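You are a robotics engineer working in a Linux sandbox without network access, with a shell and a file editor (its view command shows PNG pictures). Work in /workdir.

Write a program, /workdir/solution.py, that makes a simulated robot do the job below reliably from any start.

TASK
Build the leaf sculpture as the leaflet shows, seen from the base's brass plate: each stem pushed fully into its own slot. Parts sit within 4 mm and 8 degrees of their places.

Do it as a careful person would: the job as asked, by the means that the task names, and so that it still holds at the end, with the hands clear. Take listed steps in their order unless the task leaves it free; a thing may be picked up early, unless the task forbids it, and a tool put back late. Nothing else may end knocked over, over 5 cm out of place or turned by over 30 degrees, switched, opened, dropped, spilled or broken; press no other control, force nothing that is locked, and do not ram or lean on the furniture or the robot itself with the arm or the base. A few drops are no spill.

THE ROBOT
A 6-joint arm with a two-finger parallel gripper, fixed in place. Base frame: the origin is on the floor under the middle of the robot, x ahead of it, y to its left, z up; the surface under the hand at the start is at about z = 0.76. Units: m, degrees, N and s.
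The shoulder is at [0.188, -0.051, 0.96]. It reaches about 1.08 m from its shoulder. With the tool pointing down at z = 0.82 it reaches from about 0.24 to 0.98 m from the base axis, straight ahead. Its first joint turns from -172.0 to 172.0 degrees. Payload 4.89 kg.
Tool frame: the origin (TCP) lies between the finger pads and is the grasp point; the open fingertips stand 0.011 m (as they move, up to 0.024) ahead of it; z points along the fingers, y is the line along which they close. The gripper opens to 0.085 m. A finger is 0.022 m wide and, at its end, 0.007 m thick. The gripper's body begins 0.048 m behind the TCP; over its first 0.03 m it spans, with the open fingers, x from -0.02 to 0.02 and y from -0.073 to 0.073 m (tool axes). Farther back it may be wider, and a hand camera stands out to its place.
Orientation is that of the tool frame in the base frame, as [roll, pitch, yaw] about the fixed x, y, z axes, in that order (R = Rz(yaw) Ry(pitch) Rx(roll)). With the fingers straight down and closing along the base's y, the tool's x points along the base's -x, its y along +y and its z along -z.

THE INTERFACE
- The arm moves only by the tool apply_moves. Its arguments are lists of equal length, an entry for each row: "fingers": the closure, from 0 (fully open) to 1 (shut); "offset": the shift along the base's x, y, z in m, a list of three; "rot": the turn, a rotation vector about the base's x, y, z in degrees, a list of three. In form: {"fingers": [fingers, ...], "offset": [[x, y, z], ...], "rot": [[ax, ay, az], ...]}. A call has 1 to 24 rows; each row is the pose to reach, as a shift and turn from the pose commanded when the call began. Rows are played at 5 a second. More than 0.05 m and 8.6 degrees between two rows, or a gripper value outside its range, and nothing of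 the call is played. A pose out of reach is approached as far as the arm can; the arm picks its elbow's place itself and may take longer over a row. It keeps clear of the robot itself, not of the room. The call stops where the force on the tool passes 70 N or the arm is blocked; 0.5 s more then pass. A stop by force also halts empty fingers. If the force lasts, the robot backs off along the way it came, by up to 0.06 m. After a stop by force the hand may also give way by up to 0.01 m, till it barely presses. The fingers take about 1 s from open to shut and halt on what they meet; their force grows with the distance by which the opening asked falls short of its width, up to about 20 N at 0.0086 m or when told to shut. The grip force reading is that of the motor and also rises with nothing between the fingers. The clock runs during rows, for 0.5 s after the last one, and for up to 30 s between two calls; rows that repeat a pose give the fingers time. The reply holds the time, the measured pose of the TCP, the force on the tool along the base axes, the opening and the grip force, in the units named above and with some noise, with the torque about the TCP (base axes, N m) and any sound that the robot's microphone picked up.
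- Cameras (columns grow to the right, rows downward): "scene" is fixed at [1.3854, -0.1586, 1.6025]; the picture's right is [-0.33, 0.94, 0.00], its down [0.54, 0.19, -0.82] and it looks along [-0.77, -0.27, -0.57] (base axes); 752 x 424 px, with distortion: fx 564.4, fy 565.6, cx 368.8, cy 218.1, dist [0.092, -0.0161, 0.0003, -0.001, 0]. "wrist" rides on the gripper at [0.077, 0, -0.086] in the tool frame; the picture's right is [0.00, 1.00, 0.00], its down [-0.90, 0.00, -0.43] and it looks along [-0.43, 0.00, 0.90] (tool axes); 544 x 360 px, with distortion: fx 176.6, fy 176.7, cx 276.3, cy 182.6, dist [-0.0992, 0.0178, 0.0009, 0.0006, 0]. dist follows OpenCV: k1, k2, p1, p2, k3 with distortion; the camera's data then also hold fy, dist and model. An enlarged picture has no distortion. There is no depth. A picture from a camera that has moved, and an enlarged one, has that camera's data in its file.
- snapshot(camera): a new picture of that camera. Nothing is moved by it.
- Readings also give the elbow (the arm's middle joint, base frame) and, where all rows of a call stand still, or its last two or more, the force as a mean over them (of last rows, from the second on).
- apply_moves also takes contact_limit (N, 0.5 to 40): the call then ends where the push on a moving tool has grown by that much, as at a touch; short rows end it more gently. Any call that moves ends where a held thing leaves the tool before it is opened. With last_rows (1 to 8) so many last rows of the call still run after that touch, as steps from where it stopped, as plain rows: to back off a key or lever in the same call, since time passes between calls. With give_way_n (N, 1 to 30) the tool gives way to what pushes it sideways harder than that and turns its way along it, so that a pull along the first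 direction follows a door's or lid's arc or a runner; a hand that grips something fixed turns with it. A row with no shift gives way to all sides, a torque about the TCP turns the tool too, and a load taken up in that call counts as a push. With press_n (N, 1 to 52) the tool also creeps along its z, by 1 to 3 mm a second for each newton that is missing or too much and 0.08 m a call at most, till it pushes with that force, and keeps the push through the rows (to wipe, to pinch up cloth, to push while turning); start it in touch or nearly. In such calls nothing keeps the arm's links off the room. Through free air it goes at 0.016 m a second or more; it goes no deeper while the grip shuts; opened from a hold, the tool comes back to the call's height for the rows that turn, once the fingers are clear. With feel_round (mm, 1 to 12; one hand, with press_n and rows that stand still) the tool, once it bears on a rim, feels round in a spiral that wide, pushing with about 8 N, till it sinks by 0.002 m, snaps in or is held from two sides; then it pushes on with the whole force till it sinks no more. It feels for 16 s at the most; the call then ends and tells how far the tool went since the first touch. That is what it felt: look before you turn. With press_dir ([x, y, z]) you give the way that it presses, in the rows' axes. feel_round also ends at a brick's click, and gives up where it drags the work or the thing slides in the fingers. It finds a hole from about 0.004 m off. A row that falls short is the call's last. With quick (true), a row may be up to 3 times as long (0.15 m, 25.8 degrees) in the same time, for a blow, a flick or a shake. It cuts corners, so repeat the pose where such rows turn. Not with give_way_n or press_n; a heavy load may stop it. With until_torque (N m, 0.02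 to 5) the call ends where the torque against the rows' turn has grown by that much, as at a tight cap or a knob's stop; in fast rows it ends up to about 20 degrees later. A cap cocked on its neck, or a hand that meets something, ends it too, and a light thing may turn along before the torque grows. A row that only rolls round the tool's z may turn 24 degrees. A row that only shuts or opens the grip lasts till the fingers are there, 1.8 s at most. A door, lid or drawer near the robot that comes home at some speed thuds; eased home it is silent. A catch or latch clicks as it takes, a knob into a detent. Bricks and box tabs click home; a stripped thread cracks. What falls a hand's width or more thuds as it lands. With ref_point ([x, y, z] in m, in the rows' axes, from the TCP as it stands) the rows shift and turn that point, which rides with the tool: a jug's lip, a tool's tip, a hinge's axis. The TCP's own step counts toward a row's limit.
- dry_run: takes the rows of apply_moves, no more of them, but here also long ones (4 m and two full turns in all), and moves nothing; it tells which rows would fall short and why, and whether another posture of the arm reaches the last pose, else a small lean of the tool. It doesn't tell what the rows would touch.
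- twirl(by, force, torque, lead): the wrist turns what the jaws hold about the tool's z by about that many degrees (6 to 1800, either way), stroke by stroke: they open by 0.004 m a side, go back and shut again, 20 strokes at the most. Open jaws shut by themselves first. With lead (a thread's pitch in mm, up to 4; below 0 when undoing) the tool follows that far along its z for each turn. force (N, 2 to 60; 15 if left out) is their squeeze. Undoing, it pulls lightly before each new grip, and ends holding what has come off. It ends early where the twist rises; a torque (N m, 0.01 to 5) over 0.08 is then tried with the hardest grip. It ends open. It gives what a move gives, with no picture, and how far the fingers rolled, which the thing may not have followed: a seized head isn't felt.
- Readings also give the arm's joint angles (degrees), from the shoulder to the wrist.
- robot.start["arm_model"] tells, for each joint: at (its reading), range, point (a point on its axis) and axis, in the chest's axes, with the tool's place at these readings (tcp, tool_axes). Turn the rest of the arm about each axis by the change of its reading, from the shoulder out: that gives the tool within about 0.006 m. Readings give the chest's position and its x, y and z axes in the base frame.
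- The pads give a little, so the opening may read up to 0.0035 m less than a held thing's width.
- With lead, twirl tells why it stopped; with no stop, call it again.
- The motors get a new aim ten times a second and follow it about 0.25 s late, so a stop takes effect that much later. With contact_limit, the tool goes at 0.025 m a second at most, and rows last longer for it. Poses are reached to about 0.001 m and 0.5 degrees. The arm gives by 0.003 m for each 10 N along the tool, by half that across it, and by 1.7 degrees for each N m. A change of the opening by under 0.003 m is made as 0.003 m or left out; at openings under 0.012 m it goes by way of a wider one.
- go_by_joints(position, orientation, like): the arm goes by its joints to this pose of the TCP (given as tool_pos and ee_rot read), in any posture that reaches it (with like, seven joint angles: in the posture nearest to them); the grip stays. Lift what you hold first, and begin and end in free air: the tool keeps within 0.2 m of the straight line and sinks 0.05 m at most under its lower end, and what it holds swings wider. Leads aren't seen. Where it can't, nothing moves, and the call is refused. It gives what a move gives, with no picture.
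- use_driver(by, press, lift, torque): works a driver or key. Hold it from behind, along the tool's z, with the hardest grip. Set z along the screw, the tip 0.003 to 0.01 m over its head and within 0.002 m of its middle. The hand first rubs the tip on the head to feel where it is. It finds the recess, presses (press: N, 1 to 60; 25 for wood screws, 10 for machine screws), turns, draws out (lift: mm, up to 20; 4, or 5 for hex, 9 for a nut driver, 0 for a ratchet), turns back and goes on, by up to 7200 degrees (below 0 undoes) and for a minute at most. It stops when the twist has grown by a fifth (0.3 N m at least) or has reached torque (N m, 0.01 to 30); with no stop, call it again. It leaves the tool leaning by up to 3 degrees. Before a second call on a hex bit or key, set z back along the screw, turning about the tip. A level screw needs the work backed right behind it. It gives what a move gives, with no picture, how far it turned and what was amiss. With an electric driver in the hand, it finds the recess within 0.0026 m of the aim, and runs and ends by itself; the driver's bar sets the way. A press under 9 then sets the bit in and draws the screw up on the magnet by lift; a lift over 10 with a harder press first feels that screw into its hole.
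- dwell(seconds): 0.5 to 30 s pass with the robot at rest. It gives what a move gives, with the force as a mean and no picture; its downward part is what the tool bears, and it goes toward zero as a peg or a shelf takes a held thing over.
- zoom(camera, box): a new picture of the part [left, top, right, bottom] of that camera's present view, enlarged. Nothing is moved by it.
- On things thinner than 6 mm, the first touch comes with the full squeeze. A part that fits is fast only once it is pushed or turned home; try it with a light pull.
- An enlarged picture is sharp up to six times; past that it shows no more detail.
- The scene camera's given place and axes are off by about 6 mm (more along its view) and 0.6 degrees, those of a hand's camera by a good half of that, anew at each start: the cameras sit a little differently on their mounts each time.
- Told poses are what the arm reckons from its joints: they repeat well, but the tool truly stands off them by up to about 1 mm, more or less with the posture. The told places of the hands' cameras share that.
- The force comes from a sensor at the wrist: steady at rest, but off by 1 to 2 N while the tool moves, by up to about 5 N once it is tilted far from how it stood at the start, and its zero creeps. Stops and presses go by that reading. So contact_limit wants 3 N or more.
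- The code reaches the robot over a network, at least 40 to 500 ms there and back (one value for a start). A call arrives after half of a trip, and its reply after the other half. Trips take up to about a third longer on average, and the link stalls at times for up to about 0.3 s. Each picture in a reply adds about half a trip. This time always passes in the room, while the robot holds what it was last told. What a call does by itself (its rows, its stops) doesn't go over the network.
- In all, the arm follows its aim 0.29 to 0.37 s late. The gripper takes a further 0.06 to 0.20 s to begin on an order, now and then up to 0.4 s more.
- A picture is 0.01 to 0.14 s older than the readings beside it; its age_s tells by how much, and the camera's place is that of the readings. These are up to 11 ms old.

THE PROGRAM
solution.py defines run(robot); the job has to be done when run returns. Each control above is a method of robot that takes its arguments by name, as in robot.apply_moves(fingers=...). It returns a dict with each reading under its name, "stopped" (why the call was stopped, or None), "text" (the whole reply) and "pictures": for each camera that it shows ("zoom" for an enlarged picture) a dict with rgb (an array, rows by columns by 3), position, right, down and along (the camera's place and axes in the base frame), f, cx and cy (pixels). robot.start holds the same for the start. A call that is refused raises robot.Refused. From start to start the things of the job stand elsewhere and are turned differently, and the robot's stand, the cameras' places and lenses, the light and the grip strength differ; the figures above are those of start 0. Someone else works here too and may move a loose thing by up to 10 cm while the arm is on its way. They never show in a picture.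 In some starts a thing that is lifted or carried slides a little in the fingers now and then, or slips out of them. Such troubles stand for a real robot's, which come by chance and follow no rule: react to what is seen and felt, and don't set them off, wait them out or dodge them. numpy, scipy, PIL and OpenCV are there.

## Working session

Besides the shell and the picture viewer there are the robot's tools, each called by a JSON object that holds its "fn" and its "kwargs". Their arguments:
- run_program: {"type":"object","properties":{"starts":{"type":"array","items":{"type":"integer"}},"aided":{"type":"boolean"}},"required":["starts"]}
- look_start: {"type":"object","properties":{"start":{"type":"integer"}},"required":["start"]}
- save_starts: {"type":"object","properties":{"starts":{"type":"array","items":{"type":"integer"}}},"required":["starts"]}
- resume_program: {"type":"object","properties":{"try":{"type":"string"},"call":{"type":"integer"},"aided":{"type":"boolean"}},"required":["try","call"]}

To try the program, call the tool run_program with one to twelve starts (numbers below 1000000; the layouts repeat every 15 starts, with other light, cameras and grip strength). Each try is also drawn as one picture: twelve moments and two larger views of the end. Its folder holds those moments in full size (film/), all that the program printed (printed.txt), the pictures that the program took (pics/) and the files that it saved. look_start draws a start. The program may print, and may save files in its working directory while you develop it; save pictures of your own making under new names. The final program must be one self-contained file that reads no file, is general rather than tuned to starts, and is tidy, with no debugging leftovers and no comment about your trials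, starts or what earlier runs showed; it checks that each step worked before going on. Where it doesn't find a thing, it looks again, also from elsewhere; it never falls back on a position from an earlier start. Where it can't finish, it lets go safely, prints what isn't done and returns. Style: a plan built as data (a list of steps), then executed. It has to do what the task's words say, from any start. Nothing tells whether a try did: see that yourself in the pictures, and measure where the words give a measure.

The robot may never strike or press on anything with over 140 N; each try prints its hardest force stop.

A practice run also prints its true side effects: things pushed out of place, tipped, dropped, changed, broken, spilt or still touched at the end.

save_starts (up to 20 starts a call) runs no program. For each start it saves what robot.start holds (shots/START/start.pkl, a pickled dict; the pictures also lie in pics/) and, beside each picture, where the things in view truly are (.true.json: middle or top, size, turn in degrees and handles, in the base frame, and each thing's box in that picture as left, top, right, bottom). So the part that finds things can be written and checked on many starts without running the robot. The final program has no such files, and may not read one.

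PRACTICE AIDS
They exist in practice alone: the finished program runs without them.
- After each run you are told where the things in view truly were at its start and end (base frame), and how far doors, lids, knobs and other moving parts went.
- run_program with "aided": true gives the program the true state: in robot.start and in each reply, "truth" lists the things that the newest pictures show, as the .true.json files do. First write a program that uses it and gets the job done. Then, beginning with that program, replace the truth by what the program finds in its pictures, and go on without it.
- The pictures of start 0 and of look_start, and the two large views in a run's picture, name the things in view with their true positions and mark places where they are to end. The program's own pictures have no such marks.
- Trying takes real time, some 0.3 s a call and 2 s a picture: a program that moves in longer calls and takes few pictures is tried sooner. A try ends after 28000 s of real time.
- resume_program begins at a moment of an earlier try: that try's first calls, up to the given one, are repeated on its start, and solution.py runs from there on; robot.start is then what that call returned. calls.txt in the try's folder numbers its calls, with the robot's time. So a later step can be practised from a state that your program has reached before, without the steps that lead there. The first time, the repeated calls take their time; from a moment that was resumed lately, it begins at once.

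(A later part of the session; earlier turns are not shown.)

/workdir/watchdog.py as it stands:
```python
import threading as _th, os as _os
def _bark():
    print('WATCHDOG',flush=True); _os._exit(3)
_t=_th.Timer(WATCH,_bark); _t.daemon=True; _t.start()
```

```bash
cd /workdir && wc -l src/*.py && cat mk.sh && cat src/a_basics.py src/b_hand.py src/b_view.py
```

```text
    78 src/a_basics.py
    66 src/b_hand.py
   143 src/b_view.py
   219 src/c_arm.py
    75 src/d_fit.py
   206 src/e_boards.py
   305 src/f_stems.py
    82 src/g_map.py
    31 src/h_eyes.py
   242 src/i_space.py
   177 src/j_plan.py
   200 src/k_table.py
   219 src/l_work.py
    29 src/m_run.py
  2072 total
#!/bin/bash
cd /workdir
if [ "$1" = final ]; then cat src/[a-y]*.py > solution.py
else (echo "WATCH=${1:-3000}"; echo 'import os; os.environ.update(OMP_NUM_THREADS="1",OPENBLAS_NUM_THREADS="1")'; cat watchdog.py src/[a-y]*.py; echo 'cv2.setNumThreads(1)'; cat hooks.py $2) > solution.py; fi
python3 -m py_compile solution.py && python3 -m pyflakes solution.py 2>/dev/null | head
import copy
import itertools
from dataclasses import dataclass, replace
from functools import lru_cache

import cv2
import numpy as np
from scipy import ndimage
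from scipy.optimize import least_squares
from scipy.spatial import ConvexHull, cKDTree
from scipy.spatial.transform import Rotation

# ---------------------------------------------------------------------------
# Geometry. A pose is a 4 x 4 matrix; lengths are in m and angles in degrees.
# ---------------------------------------------------------------------------

EX, EY, UP = np.eye(3)


def unit(v):
    v = np.asarray(v, float)
    return v / np.linalg.norm(v, axis=-1, keepdims=True)


def heading(angle):
    return np.array([np.cos(np.radians(angle)), np.sin(np.radians(angle)), 0.0])


def bearing(v):
    return np.degrees(np.arctan2(v[1], v[0]))


def turn(axis, angle):
    return Rotation.from_rotvec(unit(axis) * angle, degrees=True).as_matrix()


def axes(z, x):
    """The rotation with this z axis whose x axis is nearest to x."""
    z = unit(z)
    x = unit(x - np.dot(x, z) * z)
    return np.column_stack([x, np.cross(z, x), z])


def pose(position=(0, 0, 0), rotation=np.eye(3)):
    t = np.eye(4)
    t[:3, :3], t[:3, 3] = rotation, position
    return t


def inverse(t):
    return pose(-t[:3, :3].T @ t[:3, 3], t[:3, :3].T)


def apply(t, points):
    return np.asarray(points, float) @ t[:3, :3].T + t[:3, 3]


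def shifted(t, shift):
    return pose(t[:3, 3] + shift, t[:3, :3])


def nudge(six):
    """The small motion with this shift and rotation vector (in radians)."""
    return pose(six[:3], cv2.Rodrigues(np.asarray(six[3:], float))[0])


def turn_between(a, b):
    return Rotation.from_matrix(b[:3, :3] @ a[:3, :3].T).as_rotvec(degrees=True)


def is_near(a, b, shift, angle):
    return np.linalg.norm((a - b)[:3, 3]) < shift and np.linalg.norm(turn_between(a, b)) < angle


def box(x, y, z):
    return np.array(list(itertools.product(x, y, z)), float)


# ---------------------------------------------------------------------------
# The hand, as convex parts in the tool frame
# ---------------------------------------------------------------------------

PAD_HALF_WIDTH = 0.011


def fingertip(opening):
    """How far the fingertips stand ahead of the TCP."""
    return -0.0325 + np.sqrt(0.057 ** 2 - (opening / 2 - 0.006) ** 2)


def finger_parts(opening):
    """Pad, finger and linkage on the +y side."""
    h, t, share = opening / 2, fingertip(opening), opening / 0.085
    knuckle_y, knuckle_z = 0.064 + 0.006 * share, -0.064 - 0.022 * share
    ankle = [(h, t - 0.037), (h + 0.015, t - 0.037), (h + 0.035, t - 0.046)]
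    links = [(h, t - 0.055), (h + 0.038, t - 0.052), (knuckle_y, knuckle_z),
             (knuckle_y, knuckle_z - 0.01), (0.04, -0.1), (0.004, -0.1)]
    return [box((-0.011, 0.011), (h, h + 0.007), (t - 0.038, t)),
            box((-0.009, 0.009), (h, h + 0.0145), (t - 0.045, t - 0.006)),
            np.array([(x, y, z) for x in (-0.0135, 0.0135) for y, z in ankle + links[:2]]),
            np.array([(x, y, z) for x in (-0.0195, 0.0195) for y, z in links])]


def body_parts():
    """Palm, housing, cable box, camera and the camera's strut."""
    rim = [0.042 * heading(a)[:2] for a in range(0, 360, 45)]
    lens = box(*[(-0.015, 0.015)] * 3) @ turn(EY, -25.5).T + [0.082, 0, -0.0985]
    return [box((-0.02, 0.02), (-0.03, 0.03), (-0.1, -0.048)),
            np.array([(x, y, z) for x, y in rim for z in (-0.2, -0.1)]),
            box((-0.054, -0.028), (-0.018, 0.018), (-0.124, -0.084)),
            lens,
            np.vstack([box((0.03,), (-0.007, 0.007), (-0.128, -0.112)),
                       box((0.075,), (-0.007, 0.007), (-0.112, -0.096))])]


class Solid:
    """Convex parts, for the distance of points from them."""

    def __init__(self, parts):
        faces = [np.unique(ConvexHull(part).equations.round(6), axis=0) for part in parts]
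        self.corners = np.vstack(parts)
        self.faces = np.vstack(faces).astype(np.float32)
        self.firsts = np.cumsum([0] + [len(f) for f in faces[:-1]])

    def distance(self, points):
        """At most the true distance; below zero inside."""
        over = self.faces[:, :3] @ np.asarray(points, np.float32).T + self.faces[:, 3:]
        return np.min([part.max(0) for part in np.split(over, self.firsts[1:])], axis=0)


@lru_cache(maxsize=None)
def hand_solids(opening):
    """The fingers on the +y side, and the rest of the hand."""
    parts = finger_parts(opening)
    return Solid(parts[:2]), Solid(parts[2:] + body_parts())


def hand_gaps(tool, opening, points, radii):
    """How far beads are from the fingers, and from the rest of the hand."""
    local = apply(inverse(tool), points)
    local[:, 1] = abs(local[:, 1])
    return [solid.distance(local) - radii for solid in hand_solids(opening)]


# ---------------------------------------------------------------------------
# Pictures
# ---------------------------------------------------------------------------

def told_pose(picture):
    columns = np.column_stack([picture[k] for k in ("right", "down", "along")])
    return pose(picture["position"], Rotation.from_matrix(columns).as_matrix())


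class Camera:
    """One of the robot's cameras, with the error of its told pose."""

    OVERLAP = 0.93

    def __init__(self, name, picture):
        self.name, self.first = name, picture
        self.size = np.array(picture["rgb"].shape[1::-1], float)
        self.error = np.eye(4)
        self.table_colour = None

    def windows(self, told, points, zoom):
        """The boxes that cover these points when enlarged, for zoom calls."""
        local = apply(inverse(told @ self.error), points).reshape(-1, 3)
        flat = np.clip(local[:, :2] / np.maximum(local[:, 2:], 1e-3), -1.6, 1.6)
        r2 = (flat ** 2).sum(1, keepdims=True)
        k1, k2 = self.first["dist"][:2]
        pixels = [self.first["cx"], self.first["cy"]] + self.first["f"] * flat * (1 + k1 * r2 + k2 * r2 * r2)
        pixels = np.clip(pixels, 0, self.size)
        low, high, tile = pixels.min(0), pixels.max(0), self.size / zoom
        counts = np.ceil((high - low) / (tile * self.OVERLAP) - 0.15).clip(1)
        boxes = []
        for index in itertools.product(*map(np.arange, counts)):
            middle = (low + high) / 2 + (index - (counts - 1) / 2) * tile * self.OVERLAP
            if len(pixels) < 20 or np.all(abs(pixels - middle) < tile / 2, axis=1).mean() > 0.03:
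                boxes.append(self.window(middle, zoom))
        return boxes

    def window(self, middle, zoom):
        half = self.size / zoom / 2
        middle = np.clip(middle, half, self.size - half)
        return [round(float(k), 2) for k in (*(middle - half), *(middle + half))]


class View:
    """Enlarged pictures from one place, joined into one that is free of distortion."""

    def __init__(self, camera, pictures):
        self.camera, self.told, self.shades = camera, told_pose(pictures[-1]), None
        self.f = float(np.median([p["f"] for p in pictures]))
        ends = np.array([(np.array([(0, 0), p["rgb"].shape[1::-1]]) - [p["cx"], p["cy"]]) * self.f / p["f"]
                         for p in pictures])
        self.centre = -ends[:, 0].min(0)
        self.size = tuple(int(round(k)) for k in ends[:, 1].max(0) + self.centre)
        self.rgb = np.zeros((*self.size[::-1], 3), np.uint8)
        self.clear = np.zeros(self.size[::-1], np.uint8)
        for p, (corner, _) in zip(pictures, ends):
            warp = np.column_stack([np.eye(2) * self.f / p["f"], corner + self.centre])
            tile = cv2.warpAffine(p["rgb"], warp, self.size, flags=cv2.INTER_CUBIC, borderMode=cv2.BORDER_REPLICATE)
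            filled = cv2.warpAffine(np.ones(p["rgb"].shape[:2], np.uint8), warp, self.size, flags=cv2.INTER_NEAREST)
            shared = (filled & self.clear) > 0
            if shared.sum() > 500:
                gain = np.median((self.rgb[shared] + 1.0) / (tile[shared] + 1.0))
                tile = cv2.convertScaleAbs(tile, alpha=gain)
            np.copyto(self.rgb, tile, where=(self.clear == 0)[..., None])
            self.clear |= filled
        self.framed, self.hand = self.clear, None

    def cover(self, parts, margin=0.0):
        """1 where these convex parts, grown by the margin, stand in the picture."""
        mask = np.zeros_like(self.clear)
        for part in parts:
            pixels, depth = self.project(part)
            if depth.min() > 0.005:
                outline = cv2.convexHull(np.clip(pixels, -2e4, 2e4).round().astype(np.int32))
                cv2.fillConvexPoly(mask, outline, 1)
                cv2.polylines(mask, [outline], True, 1, int(min(2 * margin * self.f / depth.mean(), 200)) + 1)
        return mask

    def leave_out(self, arm, links):
        """Mark where the hand, and with links the rest of the arm, stands in the picture."""
        parts = arm.parts()
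        self.hand = arm.pose, round(max(arm.opening, 0), 3)
        self.framed = self.framed & 1 - self.cover(parts[1] if links else [])
        self.clear = self.framed & 1 - self.cover(parts[0] if links else parts[0][:9], 0.001)

    def before_hand(self, points):
        """Which of these points the hand does not hide."""
        rays = self.pose[:3, 3] - points
        steps = np.minimum(np.geomspace(0.003, 0.3, 36), np.linalg.norm(rays, axis=1)[:, None] - 0.04)
        along = (points[:, None] + steps[..., None] * unit(rays)[:, None]).reshape(-1, 3)
        return np.min(hand_gaps(*self.hand, along, 0.001), axis=0).reshape(steps.shape).min(1) > 0

    @property
    def pose(self):
        return self.told @ self.camera.error

    @property
    def lens(self):
        return np.array([[self.f, 0, self.centre[0]], [0, self.f, self.centre[1]], [0, 0, 1]])

    def project(self, points):
        """Pixels and depths of points."""
        local = apply(inverse(self.pose), points)
        depth = np.maximum(local[..., 2], 1e-3)
        return self.centre + self.f * local[..., :2] / depth[..., None], depth

    def shows(self, pixels, with_hand=False):
        u, v = np.round(np.moveaxis(pixels, -1, 0)).astype(int)
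        inside = (u >= 0) & (v >= 0) & (u < self.size[0]) & (v < self.size[1])
        return inside & ((self.framed if with_hand else self.clear)[v * inside, u * inside] > 0)

    def on_plane(self, image, chart, z):
        """An image of this view as it falls on the level plane at z."""
        world = inverse(self.pose)
        corner = apply(world, [*chart.corner, z])
        warp = self.lens @ np.column_stack([world[:3, :2] * chart.step, corner])
        return cv2.warpPerspective(image, warp, chart.size,
                                   flags=cv2.INTER_LINEAR | cv2.WARP_INVERSE_MAP)


class Chart:
    """A grid of square cells over the base frame's x and y that takes in some points."""

    def __init__(self, points, margin, step):
        points = np.atleast_2d(points)[:, :2]
        self.corner, self.step = points.min(0) - margin, step
        self.size = tuple(int(k / step) + 1 for k in np.ptp(points, axis=0) + 2 * margin)

    def cells(self, points):
        return (np.asarray(points)[..., :2] - self.corner) / self.step

    def places(self, cells):
        return self.corner + np.asarray(cells) * self.step


def sample(image, pixels):
    """The image's values between its pixels."""
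    flat = np.asarray(pixels, np.float32).reshape(-1, 2)
    padded = np.resize(flat, (-(-len(flat) // 1024), 1024, 2))
    values = cv2.remap(image, padded, None, cv2.INTER_LINEAR, borderMode=cv2.BORDER_REPLICATE)
    return values.reshape(-1, *image.shape[2:])[:len(flat)].reshape(*pixels.shape[:-1], *image.shape[2:])
```

```bash
cd /workdir && cat src/c_arm.py src/d_fit.py
```

```text
# ---------------------------------------------------------------------------
# The arm
# ---------------------------------------------------------------------------

SPARE = 1.0


class Kinematics:
    """Closed-form joints of the six-joint arm, elbow up and wrist not flipped."""

    # The robot's mast limits the swing of the first joint, by the lean of the second and by how far out the wrist is.
    LEAST_BY_LEAN = (11, 17, 24, 42, 46, 50, 56), (-113.5, -107.5, -107.5, -115.5, -119, -124, -142)
    LEAST_BY_WRIST = (0.275, 0.3, 0.32, 0.335, 0.36), (-105, -107, -109.5, -113, -140)
    MOST_BY_LEAN = (-25, -19, -15, -2, 3), (29, 37, 66, 96, 118)
    # The last four joints keep within these angles, clear of straight and of folded postures.
    EASY = np.array([(-180, 180), (-180, 180), (8, 156), (-6, 231), (14, 166), (-180, 180)])

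    def __init__(self, start):
        model = start["arm_model"]
        real = [k for k, axis in enumerate(model["axis"]) if np.any(axis)]
        point = np.array(model["point"])[real]
        across, last = np.array(model["axis"])[[real[1], real[5]]]
        self.limits = np.clip(np.array(model["range"])[real] + [1, -1], *self.EASY.T[..., None])
        self.origin = np.array(start["chest position"]) + point[0]

        def flat(v):
            return np.linalg.norm(v - across * (v @ across))

        self.upper, self.fore = flat(point[2] - point[1]), flat(point[3] - point[2])
        self.side = (point[4] - point[0]) @ across
        self.reach = (np.array(model["tcp"]) - point[4]) @ last
        self.link = np.linalg.norm(np.array(model["tcp"]) - self.reach * last - point[4])
        self.barred = []  # postures that the arm has turned out not to reach

    def solve(self, tool):
        """The joints for a pose of the tool, or None where it is out of reach."""
        x, z = tool[:3, 0], tool[:3, 2]
        centre = tool[:3, 3] - self.reach * z - self.origin
        radius = np.hypot(centre[0], centre[1])
        if radius < self.side + 0.03:
            return None
        swing = bearing(centre) - np.degrees(np.arcsin(self.side / radius))
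        out, across = heading(swing), heading(swing + 90)
        link = unit(np.cross(z, across))
        wrist = centre - self.link * link
        r, h = wrist @ out, wrist[2]
        cosine = (r * r + h * h - self.upper ** 2 - self.fore ** 2) / (2 * self.upper * self.fore)
        if abs(cosine) > 1:
            return None
        elbow = np.arccos(cosine)
        lift = np.arctan2(r, h) - np.arctan2(self.fore * np.sin(elbow), self.upper + self.fore * cosine)
        pitch = np.arctan2(-link[2], link @ out)
        yaw = np.arccos(np.clip(z @ across, -1, 1))
        roll = np.arctan2(np.cross(-link, x) @ z, -link @ x)
        return np.array([swing, *np.degrees([lift, elbow, lift + elbow - pitch, yaw, roll])])

    def joints(self, tool, spare=0.0):
        """As solve, but only for a posture that is within the arm's range, with some degrees to spare."""
        q = self.solve(tool)
        if q is None or np.any(q < self.limits[:, 0] + 2 * spare) or np.any(q > self.limits[:, 1] - 2 * spare):
            return None
        if self.overswing(q, spare) or any(np.all(abs(q - other) < [3, 3, 6, 15, 15, 60]) for other in self.barred):
            return None
        return q

    def overswing(self, q, spare):
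        out = np.sin(np.radians([q[1], q[1] + q[2]])) @ [self.upper, self.fore]
        least = max(np.interp(q[1], *self.LEAST_BY_LEAN), np.interp(out, *self.LEAST_BY_WRIST))
        return q[0] - min(max(q[0], least + spare), np.interp(q[1], *self.MOST_BY_LEAN) - spare)

    def swung(self, tool, angle):
        return pose(self.origin, turn(UP, angle)) @ shifted(tool, -self.origin)

    def off_mast(self, tool, spare=SPARE):
        """This pose, swung as far as it takes to keep some degrees from the mast."""
        q = self.solve(tool)
        return tool if q is None else self.swung(tool, -self.overswing(q, spare + 0.01))

    def nearby(self, tool, yaws=(0,), partner=np.eye(4)):
        """This pose, or one that is a little nearer, farther or turned, that is in reach with its partner."""
        out = unit((tool[:3, 3] - self.origin) * [1, 1, 0])
        for shift, sign, yaw in itertools.product(np.arange(0, 0.3, 0.015), (-1, 1), yaws):
            trial = pose(tool[:3, 3] + sign * shift * out, turn(UP, yaw) @ tool[:3, :3])
            trial = self.off_mast(self.off_mast(trial @ partner) @ inverse(partner))
            a, b = self.joints(trial, SPARE), self.joints(trial @ partner, SPARE)
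            if a is not None and b is not None and abs(a - b).max() < 40:
                return trial
        return None

    def chain(self, q):
        """The places of shoulder, elbow and wrist joints, and the tool's pose."""
        out, across = heading(q[0]), heading(q[0] + 90)

        def leaning(angle):
            return out * np.sin(np.radians(angle)) + UP * np.cos(np.radians(angle))

        elbow = self.origin + self.upper * leaning(q[1])
        wrist = elbow + self.fore * leaning(q[1] + q[2])
        link = leaning(q[1] + q[2] - q[3] + 90)
        centre = wrist + self.side * across + self.link * link
        z = turn(-link, q[4] - 90) @ np.cross(across, link)
        places = np.array([self.origin + self.side * across, elbow + self.side * across, elbow,
                           wrist, wrist + self.side * across, centre])
        return places, pose(centre + self.reach * z, axes(z, turn(z, q[5]) @ -link))


class Blocked(Exception):
    """A step went otherwise than planned."""


class Arm:
    ROW_SHIFT, ROW_TURN, ROWS, FULL_OPENING = 0.045, 8.0, 22, 0.085

    def __init__(self, robot):
        self.robot, self.reading = robot, robot.start
        self.kinematics = Kinematics(robot.start)
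        self.closure = 0.0

    @property
    def pose(self):
        rotation = Rotation.from_euler("xyz", self.reading["ee_rot"], degrees=True)
        return pose(self.reading["tool_pos"], rotation.as_matrix())

    @property
    def opening(self):
        return self.reading["grip_width"]

    @property
    def force(self):
        return np.array(self.reading["ft_force"])

    def parts(self):
        """Convex solids round the hand and the links, as they stand."""
        fingers = [part * [1, side, 1] for part in finger_parts(max(self.opening, 0)) for side in (1, -1)]
        places = self.kinematics.chain(self.kinematics.solve(self.pose))[0]
        ball = 0.072 * unit(np.delete(box(*[(-1, 0, 1)] * 3), 13, axis=0))
        links = [np.vstack([a + ball, b + ball]) for a, b in zip(places, places[1:])]
        return [apply(self.pose, part) for part in fingers + body_parts()], links

    def set_opening(self, opening):
        """Choose the opening that the next rows will ask for."""
        self.closure = float(np.clip(1 - opening / self.FULL_OPENING, 0, 1))

    def rows_between(self, a, b, pace=1.0):
        """Poses from a to b: in a straight line, turning as the joints would."""
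        qa, qb = self.kinematics.solve(a), self.kinematics.solve(b)
        whole = turn_between(a, b)
        by_joints = qa is not None and qb is not None and max(np.linalg.norm(whole), abs(qa[5] - qb[5])) > 25
        shift = b[:3, 3] - a[:3, 3]
        angle = max(np.linalg.norm(whole), abs(qa[5] - qb[5] - qa[0] + qb[0]) if by_joints else 0)
        count = int(max(np.linalg.norm(shift) / self.ROW_SHIFT, angle / self.ROW_TURN) / pace) + 1
        for _ in range(6):
            rows = []
            for t in np.arange(1, count) / count:
                if by_joints:
                    rotation = self.kinematics.chain(qa + (qb - qa) * t)[1][:3, :3]
                else:
                    rotation = Rotation.from_rotvec(whole * t, degrees=True).as_matrix() @ a[:3, :3]
                rows.append(pose(a[:3, 3] + shift * t, rotation))
            rows.append(b)
            widest = max(np.linalg.norm(turn_between(p, q)) for p, q in zip([a] + rows, rows))
            if widest <= self.ROW_TURN * pace:
                return rows
            count += 1 + int(count * min(widest / (self.ROW_TURN * pace) - 1, 0.5))
        raise Blocked("no smooth way between two poses")

    def rows_by_joints(self, a, b, pace):
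        """Poses from a to b as the joints would go, keeping off the mast."""
        kinematics, rows = self.kinematics, [a]
        fine = [kinematics.off_mast(kinematics.chain(q)[1], 0.3)
                for q in np.linspace(kinematics.solve(a), kinematics.solve(b), 250)[1:-1]] + [b]
        for row, following in zip(fine, fine[1:]):
            if not is_near(rows[-1], following, pace * self.ROW_SHIFT, pace * self.ROW_TURN):
                rows.append(row)
        return rows[1:] + [b]

    def ways(self, a, b):
        """The ways from a to b that keep within reach, each as poses that lie half a row apart."""
        for between in (self.rows_between, self.rows_by_joints):
            rows = between(a, b, 0.5)
            if all(self.kinematics.joints(row) is not None for row in rows[1:-1]):
                yield rows

    def play(self, rows, **options):
        """Go through these poses; tells why the arm stopped short, or None."""
        origin = self.pose
        for first in range(0, len(rows), self.ROWS):
            part = rows[first:first + self.ROWS]
            self.reading = self.robot.apply_moves(
                fingers=[self.closure] * len(part),
                offset=[(row[:3, 3] - origin[:3, 3]).tolist() for row in part],
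                rot=[turn_between(origin, row).tolist() for row in part], **options)
            if self.reading["stopped"]:
                return self.reading["stopped"]
            origin = part[-1]
            if "out of reach" in self.reading["text"] and not is_near(self.pose, origin, 0.002, 1.0):
                self.kinematics.barred.append(self.kinematics.solve(self.pose))
                raise Blocked("the arm can't reach there")
        return None

    def follow(self, rows):
        """Go through free air along these poses and come to rest."""
        stop = self.play(rows + rows[-1:])
        if stop:
            raise Blocked(stop)

    def go(self, goal, pace=0.25):
        self.follow(self.rows_between(self.pose, goal, pace))

    def feel(self, near, far, limit):
        """Go to one pose and creep on to the other, but stop at a touch; tells whether there was one."""
        rows = self.rows_between(self.pose, near, 0.15) + self.rows_between(near, far, 0.025)
        return self.play(rows + rows[-1:], contact_limit=limit) is not None

    def grip(self, opening):
        self.set_opening(opening)
        self.play([self.pose] * 2)


# ---------------------------------------------------------------------------
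# Fitting the outlines of known things to the edges in pictures
# ---------------------------------------------------------------------------

class Edges:
    """Points of a thing's outline, each with the edge found beside it in one view."""

    STEPS = np.linspace(-1.25, 1.25, 31)

    def __init__(self, thing, view, reach):
        self.thing, self.view = thing, view
        points, normals, marks = thing.outline(view)
        pixels, depth = view.project(apply(thing.pose, points))
        span = np.maximum(reach * view.f / depth, 2.5)
        lines = pixels[:, None] + (span[:, None] * self.STEPS)[..., None] * normals[:, None]
        seen = view.shows(lines[:, ::5]).all(1)
        doubtful = ~seen & view.shows(lines[:, ::5], with_hand=True).all(1)
        if thing.shows_against_hand and doubtful.any():
            seen[doubtful] = view.before_hand(apply(thing.pose, points[doubtful]))
        self.points, self.normals, self.scale = points[seen], normals[seen], depth[seen] / view.f
        self.marks, self.found, self.weight = marks[seen], pixels[seen], np.zeros(seen.sum())
        if seen.any():
            strength, trust = thing.contrast(view, lines[seen], marks[seen])
            strength = ndimage.gaussian_filter1d(strength, 1.0, axis=1)
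            between = (self.STEPS[1:] + self.STEPS[:-1]) / 2
            rows, peak = np.arange(len(strength)), (strength * trust * np.exp(-0.4 * between ** 2)).argmax(1)
            near = np.clip(peak[:, None] + np.arange(-3, 4), 0, len(between) - 1)
            mass = np.maximum(strength[rows[:, None], near] - 0.4 * strength[rows, peak, None], 0) + 1e-9
            offset = (mass * between[near]).sum(1) / mass.sum(1)
            self.found = self.found + (offset * span[seen])[:, None] * self.normals
            self.weight = trust[rows, peak] * (abs(offset) < 1.05)

    def misses(self):
        """How far each point lies from its edge, in m."""
        pixels = self.view.project(apply(self.thing.pose, self.points))[0]
        return ((pixels - self.found) * self.normals).sum(1) * self.scale

    def hits(self, within):
        return self.weight * (abs(self.misses()) < within + 0.5 * self.scale)


def settle(pairs, place, spread, reaches):
    """Find the x for place(x) that lays the things' outlines on their edges.

    pairs are (thing, view); x is held near zero to about spread; the edges are sought within each
    of the reaches in turn.
    """
    spread = np.asarray(spread, float)
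    x = np.zeros(len(spread))
    for reach in reaches:
        place(x)
        edges = [Edges(thing, view, reach) for thing, view in pairs]

        def misses(y):
            place(y)
            return np.concatenate([e.misses() for e in edges])

        miss = misses(x)
        slope = np.column_stack([(misses(x + 1e-5 * e) - miss) / 1e-5 for e in np.eye(len(x))])
        pixel = np.concatenate([e.scale for e in edges])
        weight = np.concatenate([e.weight for e in edges]) / (0.0004 ** 2 + pixel ** 2 + (reach / 4) ** 2)
        step = np.zeros(len(x))
        for share in (1.0, 0.5, 0.33, 0.25, 0.25):
            w = weight / (1 + ((miss + slope @ step) / (share * reach + pixel / 2)) ** 2) ** 2
            step = -np.linalg.solve(slope.T @ (w[:, None] * slope) + np.diag(spread ** -2.0),
                                    slope.T @ (w * miss) + x / spread ** 2)
        x = x + step
    place(x)
    return x


def ramp(value, low, high):
    return np.clip((value - low) / (high - low), 0, 1)
```

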